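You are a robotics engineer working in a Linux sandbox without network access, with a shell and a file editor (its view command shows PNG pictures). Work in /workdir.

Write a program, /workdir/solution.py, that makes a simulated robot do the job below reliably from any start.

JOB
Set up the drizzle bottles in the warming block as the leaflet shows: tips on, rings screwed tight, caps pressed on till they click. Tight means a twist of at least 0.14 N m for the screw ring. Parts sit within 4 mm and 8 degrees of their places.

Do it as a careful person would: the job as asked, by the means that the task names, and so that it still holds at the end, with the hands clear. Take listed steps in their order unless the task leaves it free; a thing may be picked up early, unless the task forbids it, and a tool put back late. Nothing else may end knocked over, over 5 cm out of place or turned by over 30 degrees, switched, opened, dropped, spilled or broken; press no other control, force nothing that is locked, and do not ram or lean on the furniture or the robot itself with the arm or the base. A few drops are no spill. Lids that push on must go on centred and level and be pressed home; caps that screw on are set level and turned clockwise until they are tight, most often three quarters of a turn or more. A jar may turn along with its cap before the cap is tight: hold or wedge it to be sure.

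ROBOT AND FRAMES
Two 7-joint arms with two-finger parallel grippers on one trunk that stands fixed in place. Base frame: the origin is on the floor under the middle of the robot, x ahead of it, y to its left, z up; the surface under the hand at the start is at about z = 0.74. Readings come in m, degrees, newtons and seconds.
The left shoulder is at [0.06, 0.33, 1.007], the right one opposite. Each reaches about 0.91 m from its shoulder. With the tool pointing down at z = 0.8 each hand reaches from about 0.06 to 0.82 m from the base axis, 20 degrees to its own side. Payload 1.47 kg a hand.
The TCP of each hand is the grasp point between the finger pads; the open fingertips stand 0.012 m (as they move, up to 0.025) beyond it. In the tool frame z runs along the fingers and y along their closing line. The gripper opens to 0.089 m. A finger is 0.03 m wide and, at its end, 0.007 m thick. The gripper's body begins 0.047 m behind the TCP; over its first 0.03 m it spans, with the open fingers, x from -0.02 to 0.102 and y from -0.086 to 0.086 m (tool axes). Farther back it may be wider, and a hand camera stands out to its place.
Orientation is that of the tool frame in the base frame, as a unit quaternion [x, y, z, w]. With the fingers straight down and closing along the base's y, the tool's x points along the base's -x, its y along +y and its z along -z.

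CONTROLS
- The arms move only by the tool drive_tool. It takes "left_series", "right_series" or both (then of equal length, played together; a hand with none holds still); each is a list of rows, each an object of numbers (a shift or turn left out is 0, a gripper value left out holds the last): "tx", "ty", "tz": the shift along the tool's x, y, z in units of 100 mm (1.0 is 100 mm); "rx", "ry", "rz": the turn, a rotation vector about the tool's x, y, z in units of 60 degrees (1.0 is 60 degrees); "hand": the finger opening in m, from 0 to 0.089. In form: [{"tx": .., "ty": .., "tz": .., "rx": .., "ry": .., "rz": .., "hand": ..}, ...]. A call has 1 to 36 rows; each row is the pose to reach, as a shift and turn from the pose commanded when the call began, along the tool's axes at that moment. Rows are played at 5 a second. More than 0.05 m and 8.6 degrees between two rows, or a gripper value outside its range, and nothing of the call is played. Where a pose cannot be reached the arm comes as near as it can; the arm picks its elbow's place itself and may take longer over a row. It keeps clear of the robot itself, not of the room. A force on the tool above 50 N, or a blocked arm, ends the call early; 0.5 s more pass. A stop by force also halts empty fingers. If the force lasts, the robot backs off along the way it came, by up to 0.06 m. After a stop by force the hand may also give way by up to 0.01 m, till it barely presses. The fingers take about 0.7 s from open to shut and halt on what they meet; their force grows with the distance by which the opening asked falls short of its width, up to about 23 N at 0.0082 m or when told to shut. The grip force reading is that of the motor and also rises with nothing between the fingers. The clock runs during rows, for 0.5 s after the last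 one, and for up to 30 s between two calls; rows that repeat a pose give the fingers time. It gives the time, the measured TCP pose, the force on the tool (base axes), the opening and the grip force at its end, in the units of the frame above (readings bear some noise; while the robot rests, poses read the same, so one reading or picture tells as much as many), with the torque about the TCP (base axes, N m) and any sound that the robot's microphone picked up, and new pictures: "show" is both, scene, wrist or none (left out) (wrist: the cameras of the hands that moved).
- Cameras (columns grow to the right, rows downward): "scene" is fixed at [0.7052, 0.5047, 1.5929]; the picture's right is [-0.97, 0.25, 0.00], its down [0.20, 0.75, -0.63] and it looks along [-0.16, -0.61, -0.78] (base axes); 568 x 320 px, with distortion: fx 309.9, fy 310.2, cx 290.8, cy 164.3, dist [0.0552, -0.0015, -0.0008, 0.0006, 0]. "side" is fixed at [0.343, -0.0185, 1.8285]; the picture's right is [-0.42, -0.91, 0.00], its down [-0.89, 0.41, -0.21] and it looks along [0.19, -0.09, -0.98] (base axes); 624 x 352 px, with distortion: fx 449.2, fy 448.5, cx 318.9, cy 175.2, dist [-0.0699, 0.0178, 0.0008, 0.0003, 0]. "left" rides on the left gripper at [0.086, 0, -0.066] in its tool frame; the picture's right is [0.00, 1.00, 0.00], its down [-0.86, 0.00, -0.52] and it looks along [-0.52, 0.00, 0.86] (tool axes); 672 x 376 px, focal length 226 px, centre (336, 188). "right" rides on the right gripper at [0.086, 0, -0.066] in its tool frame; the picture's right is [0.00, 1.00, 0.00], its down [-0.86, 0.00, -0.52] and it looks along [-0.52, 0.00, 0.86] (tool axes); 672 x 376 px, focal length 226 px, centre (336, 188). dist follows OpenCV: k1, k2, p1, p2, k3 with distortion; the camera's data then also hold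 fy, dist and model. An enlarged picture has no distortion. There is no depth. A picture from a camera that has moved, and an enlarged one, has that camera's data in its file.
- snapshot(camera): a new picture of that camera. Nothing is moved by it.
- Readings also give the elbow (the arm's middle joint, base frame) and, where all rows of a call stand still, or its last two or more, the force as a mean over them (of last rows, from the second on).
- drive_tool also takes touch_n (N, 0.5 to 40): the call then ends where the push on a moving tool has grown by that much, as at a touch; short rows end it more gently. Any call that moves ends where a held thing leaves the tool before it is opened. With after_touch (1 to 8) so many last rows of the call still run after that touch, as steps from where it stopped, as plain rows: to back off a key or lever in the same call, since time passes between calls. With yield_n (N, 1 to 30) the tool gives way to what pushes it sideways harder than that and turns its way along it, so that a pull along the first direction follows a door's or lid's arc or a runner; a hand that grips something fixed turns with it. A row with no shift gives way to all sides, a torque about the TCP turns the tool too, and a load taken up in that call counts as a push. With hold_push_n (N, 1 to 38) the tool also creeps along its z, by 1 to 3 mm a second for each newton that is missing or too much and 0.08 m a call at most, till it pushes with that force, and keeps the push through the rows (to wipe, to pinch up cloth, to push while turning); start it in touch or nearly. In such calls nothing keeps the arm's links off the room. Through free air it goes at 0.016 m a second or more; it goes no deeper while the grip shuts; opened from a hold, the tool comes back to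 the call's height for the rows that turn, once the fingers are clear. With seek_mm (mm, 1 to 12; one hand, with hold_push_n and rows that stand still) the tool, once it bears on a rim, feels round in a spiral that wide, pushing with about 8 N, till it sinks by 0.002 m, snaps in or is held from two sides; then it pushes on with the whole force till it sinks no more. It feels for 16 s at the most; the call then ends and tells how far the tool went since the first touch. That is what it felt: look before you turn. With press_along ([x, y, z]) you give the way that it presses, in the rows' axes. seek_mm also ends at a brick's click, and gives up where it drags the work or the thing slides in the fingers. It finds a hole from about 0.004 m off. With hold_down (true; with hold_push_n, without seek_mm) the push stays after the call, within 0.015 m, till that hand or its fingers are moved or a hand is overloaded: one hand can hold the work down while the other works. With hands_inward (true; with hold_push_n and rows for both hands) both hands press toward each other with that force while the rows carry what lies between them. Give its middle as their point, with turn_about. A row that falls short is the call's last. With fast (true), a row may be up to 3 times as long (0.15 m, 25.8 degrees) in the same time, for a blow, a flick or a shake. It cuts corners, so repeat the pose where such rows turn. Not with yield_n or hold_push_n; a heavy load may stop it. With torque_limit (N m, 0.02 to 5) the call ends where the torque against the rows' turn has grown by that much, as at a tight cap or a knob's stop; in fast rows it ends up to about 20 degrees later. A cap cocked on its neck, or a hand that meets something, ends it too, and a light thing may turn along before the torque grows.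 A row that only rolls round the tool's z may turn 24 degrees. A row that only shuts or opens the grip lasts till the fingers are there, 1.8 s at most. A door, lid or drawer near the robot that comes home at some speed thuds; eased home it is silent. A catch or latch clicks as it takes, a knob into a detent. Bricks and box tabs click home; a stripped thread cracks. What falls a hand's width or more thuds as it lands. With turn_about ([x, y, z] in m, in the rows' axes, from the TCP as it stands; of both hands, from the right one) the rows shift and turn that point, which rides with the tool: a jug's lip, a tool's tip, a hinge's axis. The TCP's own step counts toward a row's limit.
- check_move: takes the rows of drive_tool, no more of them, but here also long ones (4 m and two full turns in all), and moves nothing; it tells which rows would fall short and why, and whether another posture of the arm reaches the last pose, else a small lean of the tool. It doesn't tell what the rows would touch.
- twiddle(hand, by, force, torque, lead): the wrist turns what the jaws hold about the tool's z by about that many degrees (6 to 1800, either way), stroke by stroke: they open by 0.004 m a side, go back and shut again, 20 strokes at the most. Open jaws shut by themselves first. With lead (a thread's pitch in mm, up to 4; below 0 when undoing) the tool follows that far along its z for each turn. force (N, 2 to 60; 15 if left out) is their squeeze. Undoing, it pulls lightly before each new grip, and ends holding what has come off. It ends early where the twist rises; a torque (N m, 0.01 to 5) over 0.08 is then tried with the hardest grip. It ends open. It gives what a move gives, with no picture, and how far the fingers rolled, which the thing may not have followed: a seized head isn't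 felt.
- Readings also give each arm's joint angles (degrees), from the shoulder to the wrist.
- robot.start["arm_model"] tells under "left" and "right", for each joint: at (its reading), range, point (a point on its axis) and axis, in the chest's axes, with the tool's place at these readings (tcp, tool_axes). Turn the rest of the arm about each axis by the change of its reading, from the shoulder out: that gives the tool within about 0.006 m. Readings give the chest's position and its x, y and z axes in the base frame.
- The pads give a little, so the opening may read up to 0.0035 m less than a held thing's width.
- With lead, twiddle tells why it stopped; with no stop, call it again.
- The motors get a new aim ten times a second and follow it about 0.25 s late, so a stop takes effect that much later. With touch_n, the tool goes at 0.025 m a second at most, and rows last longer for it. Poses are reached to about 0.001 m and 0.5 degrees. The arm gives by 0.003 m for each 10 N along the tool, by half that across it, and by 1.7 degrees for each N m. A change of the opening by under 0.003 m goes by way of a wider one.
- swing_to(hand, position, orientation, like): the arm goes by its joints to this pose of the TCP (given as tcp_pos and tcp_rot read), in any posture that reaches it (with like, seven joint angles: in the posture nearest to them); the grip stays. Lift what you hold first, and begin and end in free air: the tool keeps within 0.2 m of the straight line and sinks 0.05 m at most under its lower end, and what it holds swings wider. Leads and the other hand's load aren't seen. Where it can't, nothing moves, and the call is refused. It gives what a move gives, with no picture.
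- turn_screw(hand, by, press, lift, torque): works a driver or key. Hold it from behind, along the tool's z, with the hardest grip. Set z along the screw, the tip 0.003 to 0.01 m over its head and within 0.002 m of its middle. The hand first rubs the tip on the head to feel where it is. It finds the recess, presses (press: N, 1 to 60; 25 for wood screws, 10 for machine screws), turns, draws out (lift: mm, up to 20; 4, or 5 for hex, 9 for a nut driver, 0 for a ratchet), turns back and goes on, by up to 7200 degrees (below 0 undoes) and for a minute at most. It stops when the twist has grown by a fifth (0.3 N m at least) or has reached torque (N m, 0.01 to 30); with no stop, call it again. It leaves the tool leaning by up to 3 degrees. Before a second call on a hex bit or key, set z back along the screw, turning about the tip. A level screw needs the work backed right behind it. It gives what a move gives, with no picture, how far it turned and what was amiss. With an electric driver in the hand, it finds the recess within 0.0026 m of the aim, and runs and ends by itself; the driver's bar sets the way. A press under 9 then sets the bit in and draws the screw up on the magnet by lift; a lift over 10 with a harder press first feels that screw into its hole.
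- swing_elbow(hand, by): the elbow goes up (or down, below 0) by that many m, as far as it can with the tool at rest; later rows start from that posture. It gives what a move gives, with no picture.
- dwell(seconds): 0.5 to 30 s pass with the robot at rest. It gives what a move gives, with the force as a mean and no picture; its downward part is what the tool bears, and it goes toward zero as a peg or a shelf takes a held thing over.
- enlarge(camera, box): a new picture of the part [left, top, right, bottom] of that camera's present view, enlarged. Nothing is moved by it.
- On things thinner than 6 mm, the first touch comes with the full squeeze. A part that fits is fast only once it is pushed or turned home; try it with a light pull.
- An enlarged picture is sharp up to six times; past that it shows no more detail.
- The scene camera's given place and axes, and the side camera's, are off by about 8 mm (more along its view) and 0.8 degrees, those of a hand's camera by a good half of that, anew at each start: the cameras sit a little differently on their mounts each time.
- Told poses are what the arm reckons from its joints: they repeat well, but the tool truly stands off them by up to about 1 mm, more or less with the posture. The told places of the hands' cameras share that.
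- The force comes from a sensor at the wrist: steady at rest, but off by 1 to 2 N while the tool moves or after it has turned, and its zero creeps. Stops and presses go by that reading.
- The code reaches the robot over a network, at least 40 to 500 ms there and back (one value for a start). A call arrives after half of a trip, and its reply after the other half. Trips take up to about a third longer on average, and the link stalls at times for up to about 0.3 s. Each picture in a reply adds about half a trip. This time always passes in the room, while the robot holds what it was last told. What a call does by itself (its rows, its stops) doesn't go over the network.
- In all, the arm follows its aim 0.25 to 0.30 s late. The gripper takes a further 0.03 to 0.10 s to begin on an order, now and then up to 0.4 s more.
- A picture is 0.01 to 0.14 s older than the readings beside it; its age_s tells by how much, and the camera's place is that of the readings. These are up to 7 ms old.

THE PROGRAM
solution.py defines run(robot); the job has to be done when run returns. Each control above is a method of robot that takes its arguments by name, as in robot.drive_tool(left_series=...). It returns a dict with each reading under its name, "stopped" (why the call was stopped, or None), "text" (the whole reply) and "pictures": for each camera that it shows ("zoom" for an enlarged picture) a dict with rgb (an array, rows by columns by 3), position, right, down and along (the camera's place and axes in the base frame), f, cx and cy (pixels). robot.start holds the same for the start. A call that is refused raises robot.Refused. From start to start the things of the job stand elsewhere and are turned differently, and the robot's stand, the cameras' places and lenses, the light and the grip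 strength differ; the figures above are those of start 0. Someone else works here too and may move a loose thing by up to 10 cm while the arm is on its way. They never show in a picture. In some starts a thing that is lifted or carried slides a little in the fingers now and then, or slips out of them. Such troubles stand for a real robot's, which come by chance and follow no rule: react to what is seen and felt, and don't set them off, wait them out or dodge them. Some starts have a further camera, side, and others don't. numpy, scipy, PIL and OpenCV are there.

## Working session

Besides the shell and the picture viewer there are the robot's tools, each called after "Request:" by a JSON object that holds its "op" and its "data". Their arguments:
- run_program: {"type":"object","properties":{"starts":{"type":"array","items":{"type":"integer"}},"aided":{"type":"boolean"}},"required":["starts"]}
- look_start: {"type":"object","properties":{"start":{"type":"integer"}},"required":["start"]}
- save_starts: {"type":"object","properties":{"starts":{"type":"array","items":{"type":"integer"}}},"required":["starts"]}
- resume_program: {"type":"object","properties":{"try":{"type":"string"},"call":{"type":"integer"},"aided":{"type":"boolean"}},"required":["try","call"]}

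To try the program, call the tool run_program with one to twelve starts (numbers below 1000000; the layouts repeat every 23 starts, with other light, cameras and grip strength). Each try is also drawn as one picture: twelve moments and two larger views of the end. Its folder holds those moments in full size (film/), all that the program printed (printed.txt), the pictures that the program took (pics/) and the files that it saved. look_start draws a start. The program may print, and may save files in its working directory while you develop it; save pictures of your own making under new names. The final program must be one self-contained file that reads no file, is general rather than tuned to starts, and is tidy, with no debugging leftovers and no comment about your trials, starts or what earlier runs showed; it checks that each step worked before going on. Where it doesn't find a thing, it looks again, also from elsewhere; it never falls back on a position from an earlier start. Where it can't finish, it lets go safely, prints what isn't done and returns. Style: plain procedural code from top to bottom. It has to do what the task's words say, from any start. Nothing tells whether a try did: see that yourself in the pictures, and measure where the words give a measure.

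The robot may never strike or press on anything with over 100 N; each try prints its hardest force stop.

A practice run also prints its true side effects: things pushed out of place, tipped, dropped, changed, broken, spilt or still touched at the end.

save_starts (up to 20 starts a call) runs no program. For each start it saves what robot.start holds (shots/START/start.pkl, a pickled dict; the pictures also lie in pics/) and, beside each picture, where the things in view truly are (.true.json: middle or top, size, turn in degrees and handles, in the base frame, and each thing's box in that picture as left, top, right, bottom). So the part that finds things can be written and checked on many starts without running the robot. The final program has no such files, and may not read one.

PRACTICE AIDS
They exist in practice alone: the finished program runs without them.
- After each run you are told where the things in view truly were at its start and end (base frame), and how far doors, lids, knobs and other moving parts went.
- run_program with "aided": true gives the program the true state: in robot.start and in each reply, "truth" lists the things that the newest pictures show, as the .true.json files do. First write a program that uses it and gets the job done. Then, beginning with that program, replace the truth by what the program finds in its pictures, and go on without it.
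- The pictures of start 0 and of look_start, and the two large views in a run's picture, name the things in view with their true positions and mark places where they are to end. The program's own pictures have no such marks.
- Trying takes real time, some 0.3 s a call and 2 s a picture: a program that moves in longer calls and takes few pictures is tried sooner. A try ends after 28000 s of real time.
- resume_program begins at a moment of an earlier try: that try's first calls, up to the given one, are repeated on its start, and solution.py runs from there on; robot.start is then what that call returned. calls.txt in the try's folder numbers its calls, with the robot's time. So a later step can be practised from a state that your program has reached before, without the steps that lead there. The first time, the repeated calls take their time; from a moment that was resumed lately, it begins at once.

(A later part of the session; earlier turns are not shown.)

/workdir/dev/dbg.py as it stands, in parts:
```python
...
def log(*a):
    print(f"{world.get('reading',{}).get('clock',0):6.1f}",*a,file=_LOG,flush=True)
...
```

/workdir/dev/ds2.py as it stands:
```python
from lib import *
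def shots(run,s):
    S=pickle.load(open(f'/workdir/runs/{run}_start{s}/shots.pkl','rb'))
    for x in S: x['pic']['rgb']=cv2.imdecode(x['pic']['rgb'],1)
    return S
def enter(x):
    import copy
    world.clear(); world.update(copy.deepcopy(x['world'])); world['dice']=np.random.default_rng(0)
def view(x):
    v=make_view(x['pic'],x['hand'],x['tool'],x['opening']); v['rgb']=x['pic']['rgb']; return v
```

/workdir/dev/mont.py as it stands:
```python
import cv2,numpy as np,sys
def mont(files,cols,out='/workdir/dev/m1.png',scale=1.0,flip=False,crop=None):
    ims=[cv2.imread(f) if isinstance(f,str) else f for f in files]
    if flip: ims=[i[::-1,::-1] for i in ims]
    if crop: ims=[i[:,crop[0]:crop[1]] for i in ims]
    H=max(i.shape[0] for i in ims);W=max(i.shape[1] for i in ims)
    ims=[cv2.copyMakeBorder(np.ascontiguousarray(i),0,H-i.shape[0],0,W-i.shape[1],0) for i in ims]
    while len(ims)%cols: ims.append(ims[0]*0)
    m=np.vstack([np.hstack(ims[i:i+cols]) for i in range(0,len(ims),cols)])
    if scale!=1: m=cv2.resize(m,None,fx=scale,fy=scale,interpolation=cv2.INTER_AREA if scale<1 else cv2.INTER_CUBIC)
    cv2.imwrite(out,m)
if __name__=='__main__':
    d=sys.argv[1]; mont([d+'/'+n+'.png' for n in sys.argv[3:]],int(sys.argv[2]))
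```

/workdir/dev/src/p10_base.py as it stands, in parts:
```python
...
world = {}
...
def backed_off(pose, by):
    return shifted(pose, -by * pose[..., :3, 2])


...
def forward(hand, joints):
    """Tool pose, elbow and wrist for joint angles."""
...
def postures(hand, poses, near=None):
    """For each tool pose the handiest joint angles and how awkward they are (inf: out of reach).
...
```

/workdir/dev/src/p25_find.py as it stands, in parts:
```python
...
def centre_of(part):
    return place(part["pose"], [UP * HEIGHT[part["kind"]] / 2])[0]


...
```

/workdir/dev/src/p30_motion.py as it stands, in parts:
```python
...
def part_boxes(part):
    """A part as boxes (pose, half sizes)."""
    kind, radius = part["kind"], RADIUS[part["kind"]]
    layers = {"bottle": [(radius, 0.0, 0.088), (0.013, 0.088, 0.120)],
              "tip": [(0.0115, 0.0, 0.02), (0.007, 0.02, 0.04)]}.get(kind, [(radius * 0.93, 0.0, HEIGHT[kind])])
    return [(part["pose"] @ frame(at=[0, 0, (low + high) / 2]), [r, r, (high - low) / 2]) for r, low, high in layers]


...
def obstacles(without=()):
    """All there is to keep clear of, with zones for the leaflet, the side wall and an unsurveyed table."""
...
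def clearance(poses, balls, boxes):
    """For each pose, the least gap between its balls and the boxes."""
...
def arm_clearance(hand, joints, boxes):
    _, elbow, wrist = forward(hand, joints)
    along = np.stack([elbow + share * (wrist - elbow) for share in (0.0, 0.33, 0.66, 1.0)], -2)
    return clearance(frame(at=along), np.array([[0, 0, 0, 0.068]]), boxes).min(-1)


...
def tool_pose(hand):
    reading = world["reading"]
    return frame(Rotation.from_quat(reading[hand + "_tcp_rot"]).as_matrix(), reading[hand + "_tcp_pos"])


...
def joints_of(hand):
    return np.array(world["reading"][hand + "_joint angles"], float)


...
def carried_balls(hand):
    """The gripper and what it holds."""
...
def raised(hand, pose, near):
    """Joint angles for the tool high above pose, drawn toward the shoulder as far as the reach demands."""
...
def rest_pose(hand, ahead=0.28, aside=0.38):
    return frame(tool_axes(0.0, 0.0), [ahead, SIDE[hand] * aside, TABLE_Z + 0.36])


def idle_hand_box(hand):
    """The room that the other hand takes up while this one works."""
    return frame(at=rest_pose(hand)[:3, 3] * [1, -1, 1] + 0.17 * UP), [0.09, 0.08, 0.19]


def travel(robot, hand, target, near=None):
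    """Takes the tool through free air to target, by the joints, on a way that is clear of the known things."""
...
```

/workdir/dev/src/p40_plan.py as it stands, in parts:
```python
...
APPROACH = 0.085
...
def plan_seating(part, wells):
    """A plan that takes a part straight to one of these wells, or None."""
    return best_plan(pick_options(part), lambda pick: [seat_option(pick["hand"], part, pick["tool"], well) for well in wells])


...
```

```bash
cd /workdir/dev; export OMP_NUM_THREADS=1 OPENBLAS_NUM_THREADS=1; cat > t22.py <<'E'
from ds2 import *
from mont import mont
S=shots('011',16)
for i in range(48,90):
    x=S[i]; print(i,x['tag'],round(x['clock']),[ (np.round(np.array(t['centre'])*1000).astype(int).tolist(),t['tilt']) for t in x['truth'] if t['name']=='piping tip'])
mont([S[i]['pic']['rgb'][...,::-1] for i in (51,52,83,84,119,120)],2,scale=0.7)
E
python t22.py; cat /workdir/runs/011_start16/printed.txt | head -20
```

```text
48 find_seat 324 [([591, 5, 946], 1), ([766, -374, 748], 107), ([615, -46, 899], 0)]
49 find_seat 326 [([631, 44, 961], 1), ([766, -374, 748], 107), ([615, -46, 899], 0)]
50 find_grip 326 [([631, 43, 961], 1), ([766, -374, 748], 107), ([615, -46, 899], 0)]
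51 inspect 337 [([616, 30, 899], 0), ([766, -374, 748], 107), ([615, -46, 899], 0)]
52 inspect 339 [([616, 30, 899], 0), ([766, -374, 748], 107), ([615, -46, 899], 0)]
53 survey 350 [([616, 30, 899], 0), ([766, -374, 748], 107), ([615, -46, 899], 0)]
54 survey 353 [([616, 30, 899], 0), ([766, -374, 748], 107), ([615, -46, 899], 0)]
55 survey 356 [([616, 30, 899], 0), ([766, -374, 748], 107), ([615, -46, 899], 0)]
56 survey 359 [([616, 30, 899], 0), ([766, -374, 748], 107), ([615, -46, 899], 0)]
57 survey 363 [([616, 30, 899], 0), ([766, -374, 748], 107), ([615, -46, 899], 0)]
58 survey 373 [([616, 30, 899], 0), ([766, -374, 748], 107), ([615, -46, 899], 0)]
59 survey 376 [([616, 30, 899], 0), ([766, -374, 748], 107), ([615, -46, 899], 0)]
60 survey 380 [([616, 30, 899], 0), ([766, -374, 748], 107), ([615, -46, 899], 0)]
61 survey 384 [([616, 30, 899], 0), ([766, -374, 748], 107), ([615, -46, 899], 0)]
62 survey 386 [([616, 30, 899], 0), ([766, -374, 748], 107), ([615, -46, 899], 0)]
63 look_closely 420 [([616, 30, 899], 0), ([766, -374, 748], 107), ([615, -46, 899], 0)]
64 look_closely 422 [([616, 30, 899], 0), ([766, -374, 748], 107), ([615, -46, 899], 0)]
65 find_seat 443 [([616, 30, 899], 0), ([604, 113, 977], 1), ([615, -46, 899], 0)]
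66 find_seat 444 [([616, 30, 899], 0), ([614, 108, 943], 1), ([615, -46, 899], 0)]
67 find_grip 444 [([616, 30, 899], 0), ([614, 108, 944], 1), ([615, -46, 899], 0)]
68 inspect 456 [([616, 30, 899], 0), ([615, 107, 899], 0), ([615, -46, 899], 0)]
69 inspect 458 [([616, 30, 899], 0), ([615, 107, 899], 0), ([615, -46, 899], 0)]
70 look_closely 466 [([701, -7, 760], 108), ([615, 107, 899], 0), ([615, -46, 899], 0)]
71 look_closely 468 [([701, -7, 760], 108), ([615, 107, 899], 0), ([615, -46, 899], 0)]
72 find_seat 484 [([701, -7, 760], 108), ([615, 107, 899], 0), ([615, -46, 899], 0)]
73 find_seat 485 [([701, -7, 760], 108), ([615, 107, 899], 0), ([615, -46, 899], 0)]
74 find_grip 485 [([701, -7, 760], 108), ([615, 107, 899], 0), ([615, -46, 899], 0)]
75 inspect 498 [([701, -7, 760], 108), ([615, 107, 899], 0), ([615, -46, 899], 0)]
76 inspect 500 [([701, -7, 760], 108), ([615, 107, 899], 0), ([615, -46, 899], 0)]
77 inspect 506 [([701, -7, 760], 108), ([615, 107, 899], 0), ([615, -46, 899], 0)]
78 inspect 508 [([701, -7, 760], 108), ([615, 107, 899], 0), ([615, -46, 899], 0)]
79 inspect 646 [([701, -7, 760], 108), ([615, 107, 899], 0), ([615, -46, 899], 0)]
80 inspect 648 [([701, -7, 760], 108), ([615, 107, 899], 0), ([615, -46, 899], 0)]
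81 look_closely 655 [([701, -7, 760], 108), ([615, 107, 899], 0), ([615, -46, 899], 0)]
82 look_closely 657 [([701, -7, 760], 108), ([615, 107, 899], 0), ([615, -46, 899], 0)]
83 find_seat 676 [([701, -7, 760], 108), ([615, 107, 899], 0), ([615, -46, 899], 0)]
84 find_seat 678 [([701, -7, 760], 108), ([615, 107, 899], 0), ([615, -46, 899], 0)]
85 find_grip 678 [([701, -7, 760], 108), ([615, 107, 899], 0), ([615, -46, 899], 0)]
86 inspect 692 [([701, -7, 760], 108), ([615, 107, 899], 0), ([615, -46, 899], 0)]
87 inspect 694 [([701, -7, 760], 108), ([615, 107, 899], 0), ([615, -46, 899], 0)]
88 inspect 704 [([701, -7, 760], 108), ([615, 107, 899], 0), ([615, -46, 899], 0)]
89 inspect 706 [([701, -7, 760], 108), ([615, 107, 899], 0), ([615, -46, 899], 0)]
Setback: no tip is at hand
Setback: a cap didn't go home
Setback: a cap didn't go home
Setback: a cap didn't go home
Setback: a cap didn't go home
Setback: a cap didn't go home
Setback: a cap didn't go home
Setback: a cap didn't go home
Setback: a cap didn't go home
Setback: a cap didn't go home
Setback: a cap didn't go home
Setback: a cap didn't go home
Setback: a cap didn't go home
Setback: a cap didn't go home
Setback: a cap didn't go home
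Setback: a cap didn't go home
Setback: a cap didn't go home
Setback: a cap didn't go home
Setback: a cap didn't go home
Setback: a cap didn't go home
```

View /workdir/dev/m1.png

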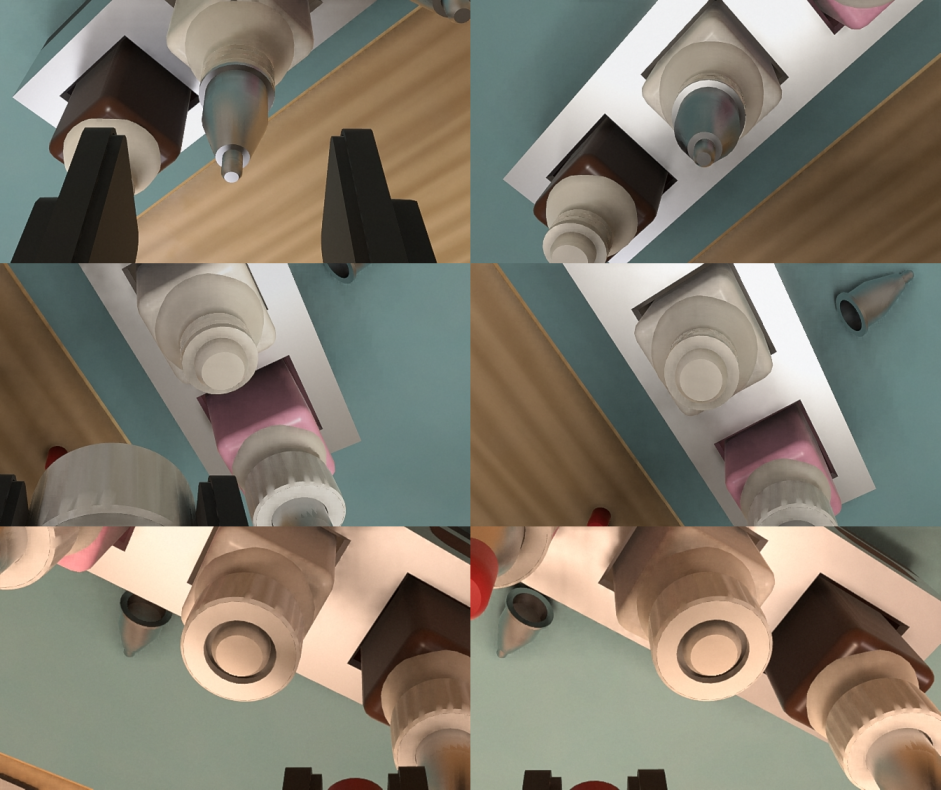

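```bash
cd /workdir/dev; export OMP_NUM_THREADS=1 OPENBLAS_NUM_THREADS=1; awk '{ if ($0 ~ /4[56][0-9]\.[0-9]/) print }' ../runs/011_start16/calls.txt | cut -c1-330 | head -30; cat > t23.py <<'E'
from ds2 import *
S=shots('011',16)
enter(S[69]); a=joints_of('right'); pa=tool_pose('right'); print(a,pa)
W=dict(world)
enter(S[70]); b=joints_of('right'); print(b,tool_pose('right'))
enter(S[69])
for p in world['parts']: print(p['kind'],p['well'],centre_of(p))
E
python t23.py
```

```text
264 451.8 s drive_tool
265 453.1 s drive_tool
266 454.8 s drive_tool
267 456.0 s drive_tool
268 456.2 s enlarge
269 457.9 s drive_tool
270 458.1 s enlarge
271 460.3 s drive_tool
272 461.7 s swing_to
273 463.1 s swing_to
274 464.6 s swing_to
275 465.9 s drive_tool
276 466.0 s enlarge
277 467.7 s drive_tool
278 467.8 s enlarge
700 1450.0 s drive_tool
701 1451.3 s drive_tool
702 1452.8 s drive_tool
703 1454.5 s dwell
704 1455.4 s swing_to
705 1456.7 s drive_tool
706 1456.8 s enlarge
707 1458.6 s drive_tool
708 1458.7 s enlarge
709 1459.6 s enlarge
710 1461.0 s drive_tool
711 1462.8 s drive_tool
712 1463.6 s drive_tool
713 1466.1 s drive_tool
714 1467.8 s drive_tool
[ 81.8  88.  -44.7  41.9 -53.   86.  118.8] [[-0.18 -0.49  0.85  0.55]
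 [ 0.09 -0.87 -0.48  0.18]
 [ 0.98 -0.01  0.2   0.88]
 [ 0.    0.    0.    1.  ]]
[ 27.2  43.4  -2.1  72.7 -10.1  58.3  64.4] [[ 0.81 -0.56  0.17  0.69]
 [-0.54 -0.83 -0.11 -0.07]
 [ 0.2   0.   -0.98  0.87]
 [ 0.    0.    0.    1.  ]]
bottle 1 [0.62 0.03 0.83]
bottle 0 [ 0.61 -0.05  0.82]
bottle 2 [0.61 0.11 0.83]
tip 0 [ 0.62 -0.05  0.9 ]
tip 1 [0.62 0.03 0.9 ]
ring None [ 0.72 -0.04  0.76]
ring None [ 0.5  -0.33  0.75]
ring None [ 0.79 -0.14  0.76]
cap None [ 0.6  -0.3   0.76]
cap None [ 0.49 -0.2   0.75]
cap None [ 0.48 -0.06  0.75]
tip 2 [0.61 0.11 0.9 ]
```

```bash
cd /workdir/dev; export OMP_NUM_THREADS=1 OPENBLAS_NUM_THREADS=1; cat > fake.py <<'E'
from ds2 import *
class Fake:
    class Refused(Exception): pass
    def __init__(s): s.legs=[]
    def swing_to(s,hand,position,like,orientation):
        s.legs.append((hand,joints_of(hand),np.array(like)))
        r=dict(world['reading']); r[hand+'_tcp_pos']=position; r[hand+'_tcp_rot']=orientation; r[hand+'_joint angles']=like; r['stopped']=None
        return r
E
cat > t23.py <<'E'
from fake import *
S=shots('011',16)
enter(S[69]); world['reading']['right_opening']=0.048
ring=world['parts'][5]; plan=plan_seating(ring,[0,1,2]); print(plan['hand'],plan['cost'])
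R=Fake(); travel(R,'right',backed_off(plan['pick'],APPROACH),plan['pick_joints'])
tip=world['parts'][4]
for h,a,b in R.legs:
    print(a,b)
    path=a+np.linspace(0,1,8)[:,None]*(b-a); P=forward(h,path)[0]
    print(P[:,:3,3].T*1000)
    print('tool',clearance(P,carried_balls(h),part_boxes(tip))*1000,'arm',arm_clearance(h,path,part_boxes(tip))*1000)
E
python t23.py
```

```text
right 2.6273456700692166
[ 81.8  88.  -44.7  41.9 -53.   86.  118.8] [ 87.6   65.97 -47.33  56.55 -60.11  81.41 110.  ]
[[ 551.49  552.21  552.59  552.68  552.56  552.28  551.9   551.49]
 [ 182.33  186.69  189.51  190.84  190.7   189.14  186.22  182.  ]
 [ 882.23  910.97  939.26  966.97  994.01 1020.26 1045.63 1070.01]]
tool [114.66 117.96 124.11 132.72 142.71 155.26 169.43 184.51] arm [301.35 302.59 304.06 306.7  310.42 315.1  319.72 324.68]
[ 87.6   65.97 -47.33  56.55 -60.11  81.41 110.  ] [ 57.69  58.91 -24.14  57.29 -35.19  73.14  87.5 ]
[[ 551.49  579.83  603.22  622.16  637.22  649.05  658.29  665.63]
 [ 182.    154.57  127.96  102.79   79.54   58.53   39.98   23.94]
 [1070.01 1039.07 1009.29  981.1   954.94  931.18  910.18  892.24]]
tool [184.51 137.08  93.56  54.83  24.23   2.36  -5.69  -8.79] arm [324.68 292.84 261.99 232.32 204.06 177.56 153.31 131.99]
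[ 57.69  58.91 -24.14  57.29 -35.19  73.14  87.5 ] [ 27.79  51.86  -0.94  58.03 -10.27  64.87  65.  ]
[[665.63 671.68 677.04 682.22 687.65 693.66 700.48 708.23]
 [ 23.94  10.35  -0.99 -10.36 -18.14 -24.75 -30.69 -36.42]
 [892.24 877.62 866.52 859.1  855.44 855.59 859.55 867.25]]
tool [ -8.79 -17.56 -16.31 -14.15 -19.21  -4.29  13.14  33.44] arm [131.99 114.49 101.89  95.24  95.19 101.7  112.58 127.85]
```

```bash
cd /workdir/dev; export OMP_NUM_THREADS=1 OPENBLAS_NUM_THREADS=1; cat >> t23.py <<'E'
enter(S[69]); world['reading']['right_opening']=0.048
hand='right'; target=backed_off(plan['pick'],APPROACH)
(joints,), (cost,) = postures(hand, target[None], plan['pick_joints'])
start, boxes, balls = joints_of(hand), obstacles() + [idle_hand_box(hand)], carried_balls(hand)
above_start, above_end = raised(hand, tool_pose(hand), start), raised(hand, target, joints)
middle = list(postures(hand, rest_pose(hand, ahead=0.42, aside=0.25)[None])[0])
ways = [[], above_start, above_end, above_start + above_end, above_start + middle + above_end]
shares=np.linspace(0, 1, 30)[:, None]
for vias in ways:
    stops = [start] + vias + [joints]
    path = np.vstack([a + shares * (b - a) for a, b in zip(stops, stops[1:])])
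    poses = forward(hand, path)[0]
    print(len(vias),[(i,round(1000*min(clearance(poses,balls,[b]).min(),arm_clearance(hand,path,[b]).min()))) for i,b in enumerate(boxes) if min(clearance(poses,balls,[b]).min(),arm_clearance(hand,path,[b]).min())<0.04],len(boxes))
print(forward(hand,np.array(above_start+above_end))[0][:,:3,3])
E
python t23.py | tail -8
```

```text
tool [ -8.79 -17.56 -16.31 -14.15 -19.21  -4.29  13.14  33.44] arm [131.99 114.49 101.89  95.24  95.19 101.7  112.58 127.85]
0 [(0, 28), (1, 16), (4, -18), (5, -33), (6, -36), (7, -19), (8, -20), (9, -45), (10, -36), (11, -3), (12, 10), (13, -36), (14, -32), (15, 20), (21, -35), (22, -41)] 24
1 [(0, 38), (4, 28), (5, 25), (6, 3), (7, 14), (8, 6), (9, 33), (10, 4), (11, -5), (12, -10), (13, -10), (14, -20), (21, -5), (22, -11), (23, 0)] 24
1 [(0, 38), (4, 29), (5, 7), (6, -14), (7, 17), (8, -1), (9, 4), (10, -21), (11, -4), (12, -4), (13, -15), (14, -13), (21, -29), (22, -35)] 24
2 [(0, 38), (8, 35), (11, 26), (12, 26), (14, 33), (23, -6)] 24
3 [(0, 38), (8, 35), (11, 26), (12, 26), (14, 33), (23, -9)] 24
[[ 0.55  0.18  1.07]
 [ 0.64 -0.07  1.07]]
```

```bash
cd /workdir/dev; cat t1.txt | head -60 | cut -c1-200; python -c "
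from mont import mont
mont(['/workdir/shots/%d/pics/000_scene.png'%s for s in (0,9,12,22)],2)"; ls /workdir/shots/9/pics
```

```text
== 0 ['scene', 'right', 'left', 'side'] [0.4612, 0.0392, 1.0194] [0.3789, -0.3396, 1.096] [0.0, 0.0001, 1.0071] [[1.0, 0.0, 0.0], [0.0, 1.0, 0.0], [0.0, 0.0, 1.0]]
   drizzle bottle [0.433, 0.214, 0.8] [0.044, 0.044, 0.12] -107.0 0 [0.74, 0.86] 
   drizzle bottle [0.657, 0.222, 0.812] [0.044, 0.044, 0.12] -175.0 0 [0.752, 0.872] 
   drizzle bottle [0.714, -0.063, 0.812] [0.044, 0.044, 0.12] -139.0 0 [0.752, 0.872] 
   drizzle set pa [0.625, -0.02, 0.746] [0.74, 0.3, 0.012] -90.0 0 [0.74, 0.752] 
   piping tip     [0.621, -0.296, 0.772] [0.025, 0.025, 0.04] -59.0 0 [0.752, 0.792] 
   piping tip     [0.643, -0.015, 0.772] [0.025, 0.025, 0.04] 80.0 0 [0.752, 0.792] 
   piping tip     [0.657, -0.057, 0.772] [0.025, 0.025, 0.04] -174.0 0 [0.752, 0.792] 
   screw ring     [0.441, -0.208, 0.75] [0.036, 0.036, 0.02] -7.0 0 [0.74, 0.76] 
   screw ring     [0.465, -0.386, 0.756] [0.036, 0.036, 0.02] 96.0 25 [0.738, 0.775] 
   screw ring     [0.522, -0.405, 0.756] [0.036, 0.036, 0.02] -11.0 24 [0.739, 0.774] 
   tip cap        [0.442, -0.334, 0.749] [0.014, 0.014, 0.018] -121.0 0 [0.74, 0.758] 
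   tip cap        [0.496, -0.282, 0.761] [0.014, 0.014, 0.018] 47.0 0 [0.752, 0.77] 
   tip cap        [0.652, -0.171, 0.761] [0.014, 0.014, 0.018] 104.0 0 [0.752, 0.77] 
   warming block  [0.565, -0.02, 0.78] [0.236, 0.08, 0.056] -90.0 0 [0.752, 0.808] 
== 1 ['scene', 'right', 'left', 'side'] [0.4071, 0.2203, 1.0603] [0.4345, -0.1589, 1.0495] [-0.0001, -0.0001, 1.007] [[1.0, 0.0, 0.0], [0.0, 1.0, 0.0], [0.0, 0.0, 1.0]]
   drizzle bottle [0.495, 0.068, 0.8] [0.044, 0.044, 0.12] -124.0 0 [0.74, 0.86] 
   drizzle bottle [0.712, 0.49, 0.812] [0.044, 0.044, 0.12] 29.0 0 [0.752, 0.872] 
   drizzle bottle [0.715, 0.242, 0.812] [0.044, 0.044, 0.12] -57.0 0 [0.752, 0.872] 
   drizzle set pa [0.675, 0.13, 0.746] [0.74, 0.3, 0.012] -90.0 0 [0.74, 0.752] 
   piping tip     [0.623, -0.087, 0.772] [0.025, 0.025, 0.04] -39.0 0 [0.752, 0.792] 
   piping tip     [0.683, -0.076, 0.772] [0.025, 0.025, 0.04] -73.0 0 [0.752, 0.792] 
   piping tip     [0.729, -0.051, 0.772] [0.025, 0.025, 0.04] -148.0 0 [0.752, 0.792] 
   screw ring     [0.567, -0.253, 0.757] [0.036, 0.036, 0.02] 12.0 26 [0.738, 0.775] 
   screw ring     [0.731, 0.005, 0.762] [0.036, 0.036, 0.02] -179.0 0 [0.752, 0.772] 
   screw ring     [0.743, 0.154, 0.762] [0.036, 0.036, 0.02] 2.0 0 [0.752, 0.772] 
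   tip cap        [0.514, -0.191, 0.749] [0.014, 0.014, 0.018] 109.0 0 [0.74, 0.758] 
   tip cap        [0.66, -0.173, 0.761] [0.014, 0.014, 0.018] -78.0 0 [0.752, 0.77] 
   tip cap        [0.779, -0.067, 0.761] [0.014, 0.014, 0.018] -119.0 0 [0.752, 0.77] 
   warming block  [0.615, 0.13, 0.78] [0.236, 0.08, 0.056] -90.0 0 [0.752, 0.808] 
== 2 ['scene', 'right', 'left', 'side'] [0.4407, 0.1418, 1.0155] [0.4057, -0.2225, 1.0805] [-0.0001, -0.0001, 1.0071] [[1.0, 0.0, 0.0], [-0.0, 1.0, 0.0], [0.0, 0.0, 1.0]]
   drizzle bottle [0.529, 0.388, 0.812] [0.044, 0.044, 0.12] 50.0 0 [0.752, 0.872] 
   drizzle bottle [0.614, 0.324, 0.812] [0.044, 0.044, 0.12] 48.0 0 [0.752, 0.872] 
   drizzle bottle [0.708, -0.026, 0.812] [0.044, 0.044, 0.12] -7.0 0 [0.752, 0.872] 
   drizzle set pa [0.625, 0.08, 0.746] [0.74, 0.3, 0.012] -90.0 0 [0.74, 0.752] 
   piping tip     [0.434, -0.043, 0.748] [0.025, 0.025, 0.04] 82.0 107 [0.725, 0.771] 
   piping tip     [0.454, -0.247, 0.76] [0.025, 0.025, 0.04] 6.0 0 [0.74, 0.78] 
   piping tip     [0.652, 0.235, 0.772] [0.025, 0.025, 0.04] -49.0 0 [0.752, 0.792] 
   screw ring     [0.454, -0.181, 0.75] [0.036, 0.036, 0.02] 83.0 0 [0.74, 0.76] 
   screw ring     [0.517, -0.148, 0.762] [0.036, 0.036, 0.02] 60.0 0 [0.752, 0.772] 
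   screw ring     [0.686, -0.275, 0.762] [0.036, 0.036, 0.02] -57.0 0 [0.752, 0.772] 
   tip cap        [0.488, 0.16, 0.761] [0.014, 0.014, 0.018] -94.0 0 [0.752, 0.77] 
   tip cap        [0.571, -0.228, 0.761] [0.014, 0.014, 0.018] 132.0 0 [0.752, 0.77] 
   tip cap        [0.751, -0.253, 0.761] [0.014, 0.014, 0.018] -129.0 0 [0.752, 0.77] 
   warming block  [0.565, 0.08, 0.78] [0.236, 0.08, 0.056] -90.0 0 [0.752, 0.808] 
== 3 ['scene', 'right', 'left', 'side'] [0.4116, 0.2117, 1.019] [0.4368, -0.1529, 1.07] [0.0, 0.0, 1.007] [[1.0, 0.0, 0.0], [-0.0, 1.0, 0.0], [0.0, 0.0, 1.0]]
   drizzle bottle [0.636, 0.402, 0.812] [0.044, 0.044, 0.12] 171.0 0 [0.752, 0.872] 
   drizzle bottle [0.745, 0.33, 0.812] [0.044, 0.044, 0.12] 84.0 0 [0.752, 0.872] 
   drizzle bottle [0.764, -0.025, 0.812] [0.044, 0.044, 0.12] 135.0 0 [0.752, 0.872] 
   drizzle set pa [0.675, 0.08, 0.746] [0.74, 0.3, 0.012] -90.0 0 [0.74, 0.752] 
   piping tip     [0.474, -0.151, 0.76] [0.025, 0.025, 0.04] 163.0 0 [0.74, 0.78] 
   piping tip     [0.547, -0.065, 0.772] [0.025, 0.025, 0.04] -76.0 0 [0.752, 0.792] 
   piping tip     [0.779, -0.231, 0.772] [0.025, 0.025, 0.04] 115.0 0 [0.752, 0.792] 
   screw ring     [0.504, 0.136, 0.75] [0.036, 0.036, 0.02] -162.0 0 [0.74, 0.76] 
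   screw ring     [0.61, -0.232, 0.762] [0.036, 0.036, 0.02] 111.0 0 [0.752, 0.772] 
   screw ring     [0.688, -0.315, 0.75] [0.036, 0.036, 0.02] 5.0 0 [0.74, 0.76] 
   tip cap        [0.632, -0.158, 0.761] [0.014, 0.014, 0.018] -18.0 0 [0.752, 0.77] 
   tip cap        [0.684, 0.069, 0.761] [0.014, 0.014, 0.018] 172.0 0 [0.752, 0.77] 
   tip cap        [0.71, -0.235, 0.761] [0.014, 0.014, 0.018] 26.0 0 [0.752, 0.77] 
   warming block  [0.615, 0.08, 0.78] [0.236, 0.08, 0.056] -90.0 0 [0.752, 0.808] 
000_left.json
000_left.png
000_left.true.json
000_right.json
000_right.png
000_right.true.json
000_scene.json
000_scene.png
000_scene.true.json
000_side.json
000_side.png
000_side.true.json
```

View /workdir/runs/011_start22/film.png

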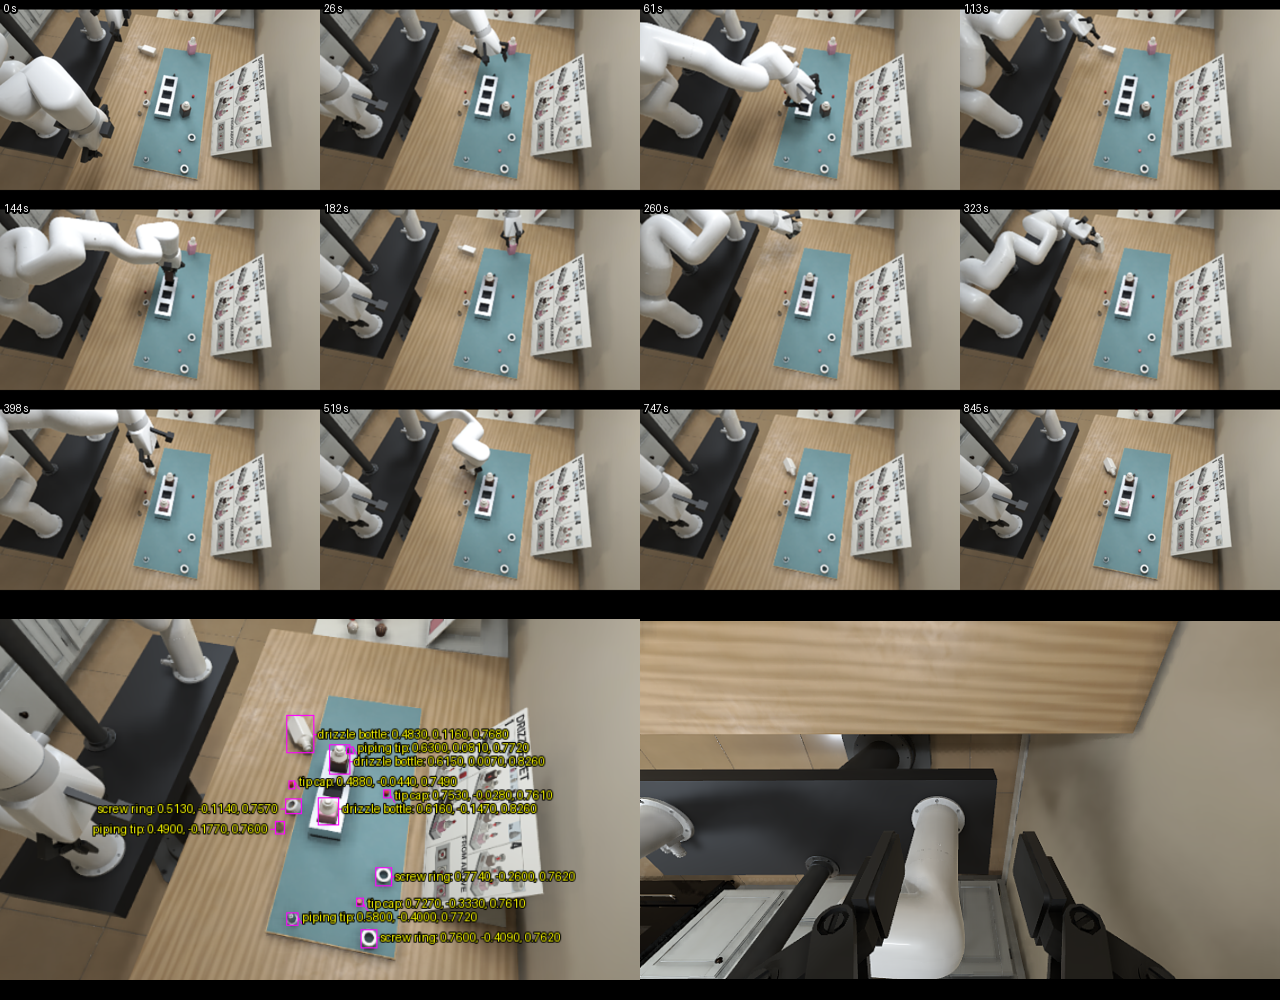

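View /workdir/dev/m1.png

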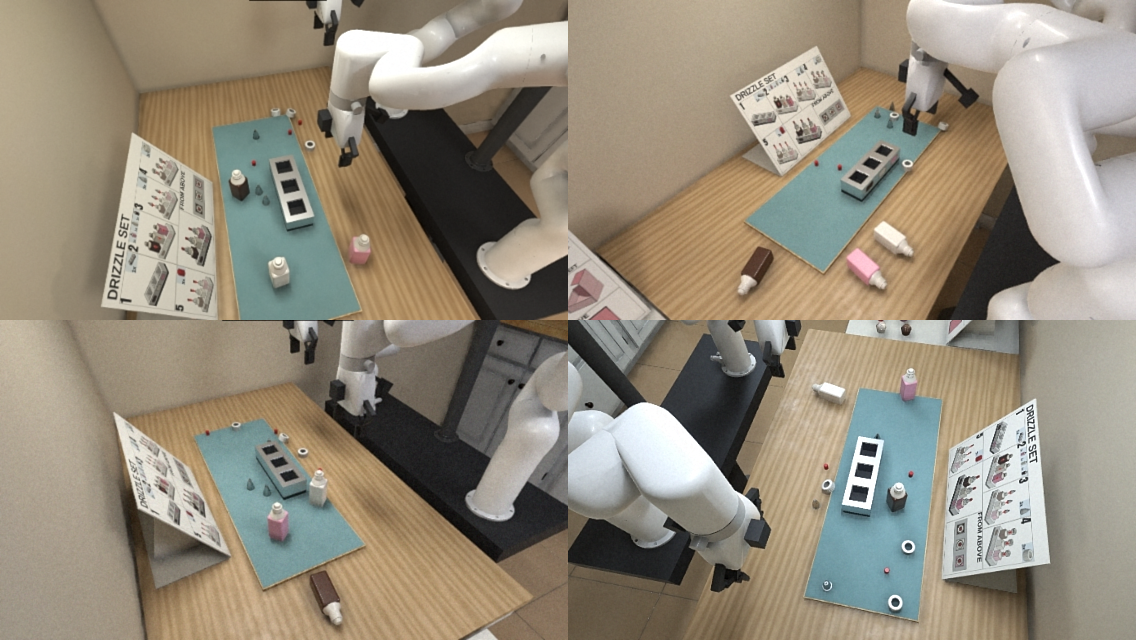

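```bash
cd /workdir/runs; grep -v "^ *[0-9.]* *\(ring\|cap\|tip\) " 011_start22/log.txt | cut -c1-230 | sed -n '1,90p'
```

```text
  75.2 survey ['pink', 'white', 'dark'] block [616.  -68.1 807.3] cpu59
  75.2     bottle dark 0.59 [ 722. -132.  811.] t0 err[ 0.9  1.5 -0.6] tilt 0/0
  75.2     bottle pink 0.55 [700. 289. 812.] t0 err[ 0.5  0.8 -0.5] tilt 0/0
  75.2     bottle white 0.48 [426. 248. 760.] t90 err[ 0.7  0.8 -1.5] tilt 90/90
  75.2 TAKE bottle white [426. 248. 760.] t90 right w1 c3.6 pick60 b-30
 110.0    REFUSED swing_to it found no way there; nothing moved
 110.0    TEXT ['right hand out of reach, approached as far as the arm can: row 10 (row 10: the arm would meet the other arm; short by 0.008 m and 1.0 degrees)']
 112.7 SETBACK the right arm fell short of a pose
 114.3 TAKE bottle dark [ 722. -132.  811.] t0 right w2 c0.6 pick10 b10
 123.7    close #18 0.68 moved[-0.1  0.1 -0.6] dark err[ 0.7  1.6 -1.3] tilt 0/0
 125.8    plan right w2 c-0.9 pick10 b10
 134.1    held [('right', 0.0439)]
 134.1 SEAT bottle right 2 c0.1
 141.1    seat #20 True moved[-0.1  0.2  0.4] [615.9 -68.  807.6]
 141.1    grip #22 0.63 moved[ 0.9 -0.4  0.3] turned0.2 prior err[ 0.   1.4 -1.7] tilt 0/0 fit err[ 0.9  0.9 -1.4] tilt 0/0
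 148.5    feel short 41.0 F[-0.1, -1.0, -1.8] open 0.0439 touch
 153.6    feel short 5.6 F[-0.3, -1.2, -0.1] open 0.0439 touch
 159.6    inspect #23 0.48 -0.1 moved[0.1 1. ] err[ 1.   1.6 -0.4] tilt 1/0
 159.6 TAKE bottle pink [700. 289. 812.] t0 left w0 c1.4 pick20 b20
 172.1    close #25 0.53 moved[-0.7  0.1 -0.1] pink err[-0.2  0.9 -0.6] tilt 0/0
 174.4    plan left w0 c-0.1 pick20 b20
 183.0    held [('left', 0.0439)]
 183.0 SEAT bottle left 0 c0.3
 192.1    seat #27 True moved[-0.4 -0.8 -0.6] [615.5 -68.8 807. ]
 192.1    grip #29 0.61 moved[-1.1  1.3 -1.2] turned0.6 prior err[ 0.9 -0.2 -0.3] tilt 0/0 fit err[-0.2  1.1 -1.6] tilt 1/0
 198.9    feel short 41.3 F[-0.9, 0.6, -0.4] open 0.0439 touch
 200.5    feel short 40.8 F[-0.6, 1.2, -1.3] open 0.0439 touch
 205.3    feel short 5.0 F[-4.3, 3.2, 4.9] open 0.0439 
 212.6    inspect #30 0.68 -0.7 moved[ 0.4 -0.5] err[-0.   1.5 -1.7] tilt 0/0
 212.6 TAKE bottle white [426. 248. 760.] t90 right w1 c4.5 pick20 b70
 223.5    TEXT ['right hand out of reach, approached as far as the arm can: row 2 (row 2: the arm would meet the other arm; short by 0.003 m and 0.0 degrees)']
 227.2    close #32 0.66 moved[ 0.   0.9 -0.1] white err[ 0.8  1.7 -1.6] tilt 90/90
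 229.7    plan right w1 c3.0 pick20 b70
 238.0    held [('right', 0.0439)]
 238.0 SEAT bottle right 1 c2.0
 240.2    REFUSED swing_to it found no way there; nothing moved
 251.4    seat #34 False moved[0. 0. 0.] [615.5 -68.8 807. ]
 251.4 SETBACK the seat for a bottle doesn't look as it should
 253.3 LAY bottle None
 255.0    REFUSED swing_to it found no way there; nothing moved
 260.1    REFUSED swing_to it found no way there; nothing moved
 260.1    TEXT ['right hand out of reach, approached as far as the arm can: row 14 (row 14: the arm is stretched; short by 0.013 m and 3.0 degrees)']
 263.8    REFUSED swing_to it found no way there; nothing moved
 263.8    TEXT ['right hand out of reach, approached as far as the arm can: row 10 (row 10: joint 6 at its end (1 is at the shoulder); short by 0.007 m and 6.0 degrees)']
 266.6 SETBACK the right arm fell short of a pose
 268.3 LAY bottle None
 268.3    REFUSED swing_to it found no way there; nothing moved
 268.3    TEXT ['right hand out of reach, approached as far as the arm can: row 3 (row 3: the arm would meet the other arm; short by 0.006 m and 1.0 degrees)']
 269.8    REFUSED swing_to it found no way there; nothing moved
 269.8    TEXT ['right hand out of reach, approached as far as the arm can: row 1 (row 1: the arm would meet the other arm; short by 0.015 m and 3.0 degrees)']
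 270.8    REFUSED swing_to it found no way there; nothing moved
 270.8    TEXT ['right hand out of reach, approached as far as the arm can: row 1 (row 1: the arm would meet the other arm; short by 0.012 m and 1.0 degrees)']
 271.7    REFUSED swing_to it found no way there; nothing moved
 271.7    TEXT ['right hand out of reach, approached as far as the arm can: row 2 (row 2: the arm is stretched; short by 0.013 m and 4.0 degrees)']
 273.0    REFUSED swing_to it found no way there; nothing moved
 273.0    TEXT ['right hand out of reach, approached as far as the arm can: row 1 (row 1: joint 6 at its end (1 is at the shoulder); short by 0.004 m and 2.0 degrees)']
 273.9 SETBACK the right arm fell short of a pose
 275.6 LAY bottle None
 275.6    REFUSED swing_to it found no way there; nothing moved
 275.6    TEXT ['right hand out of reach, approached as far as the arm can: row 2 (row 2: the arm would meet the other arm; short by 0.01 m and 2.0 degrees)']
 276.9    REFUSED swing_to it found no way there; nothing moved
 276.9    TEXT ['right hand out of reach, approached as far as the arm can: row 1 (row 1: the arm would meet the other arm; short by 0.015 m and 3.0 degrees)']
 277.8    REFUSED swing_to it found no way there; nothing moved
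 277.8    TEXT ['right hand out of reach, approached as far as the arm can: row 1 (row 1: the arm would meet the other arm; short by 0.012 m and 0.0 degrees)']
 278.8    REFUSED swing_to it found no way there; nothing moved
 278.8    TEXT ['right hand out of reach, approached as far as the arm can: row 2 (row 2: joint 6 at its end (1 is at the shoulder); short by 0.013 m and 4.0 degrees)']
 280.0    REFUSED swing_to it found no way there; nothing moved
 280.0    TEXT ['right hand out of reach, approached as far as the arm can: row 1 (row 1: joint 6 at its end (1 is at the shoulder); short by 0.004 m and 2.0 degrees)']
 280.9 SETBACK the right arm fell short of a pose
 282.5 LAY bottle None
 282.5    REFUSED swing_to it found no way there; nothing moved
 282.5    TEXT ['right hand out of reach, approached as far as the arm can: row 2 (row 2: the arm would meet the other arm; short by 0.006 m and 1.0 degrees)']
 283.9    REFUSED swing_to it found no way there; nothing moved
 283.9    TEXT ['right hand out of reach, approached as far as the arm can: row 1 (row 1: the arm would meet the other arm; short by 0.015 m and 3.0 degrees)']
 284.9    REFUSED swing_to it found no way there; nothing moved
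 284.9    TEXT ['right hand out of reach, approached as far as the arm can: row 1 (row 1: the arm would meet the other arm; short by 0.013 m and 0.0 degrees)']
 285.8    REFUSED swing_to it found no way there; nothing moved
 285.8    TEXT ['right hand out of reach, approached as far as the arm can: row 2 (row 2: joint 6 at its end (1 is at the shoulder); short by 0.005 m and 2.0 degrees)']
 287.0    REFUSED swing_to it found no way there; nothing moved
 287.0    TEXT ['right hand out of reach, approached as far as the arm can: row 1 (row 1: joint 6 at its end (1 is at the shoulder); short by 0.008 m and 3.0 degrees)']
 288.0 SETBACK the right arm fell short of a pose
 289.6 LAY bottle None
 289.6    REFUSED swing_to it found no way there; nothing moved
 289.6    TEXT ['right hand out of reach, approached as far as the arm can: row 3 (row 3: the arm would meet the other arm; short by 0.016 m and 4.0 degrees)']
 291.1    REFUSED swing_to it found no way there; nothing moved
 291.1    TEXT ['right hand out of reach, approached as far as the arm can: row 1 (row 1: the arm would meet the other arm; short by 0.015 m and 3.0 degrees)']
 292.1    REFUSED swing_to it found no way there; nothing moved
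 292.1    TEXT ['right hand out of reach, approached as far as the arm can: row 1 (row 1: the arm would meet the other arm; short by 0.014 m and 0.0 degrees)']
 293.0    REFUSED swing_to it found no way there; nothing moved
 293.0    TEXT ['right hand out of reach, approached as far as the arm can: row 2 (row 2: joint 6 at its end (1 is at the shoulder); short by 0.006 m and 2.0 degrees)']
```

```bash
cd /workdir/dev; export OMP_NUM_THREADS=1 OPENBLAS_NUM_THREADS=1; grep -h "seat #.*False" ../runs/011_start*/log.txt | head -0; for s in 11 15 17 19 22; do echo $s $(grep "seat #.*False" ../runs/011_start$s/log.txt | awk '{print $3}'); done; cat > t24.py <<'E'
from ds2 import *
from mont import mont
S=shots('011',12); ims=[S[i]['pic']['rgb'][...,::-1] for i in (20,21)]
S=shots('011',22); ims+=[S[i]['pic']['rgb'][...,::-1] for i in (34,35)]
import re
for s in (11,15):
    n=int(re.search(r'seat #(\d+) False',open(f'/workdir/runs/011_start{s}/log.txt').read()).group(1))
    S=shots('011',s); ims+=[S[i]['pic']['rgb'][...,::-1] for i in (n,n+1)]
mont(ims,2,scale=0.65)
E
python t24.py
```

```text
11 #20
15 #27
17 #34
19 #20
22 #34
```

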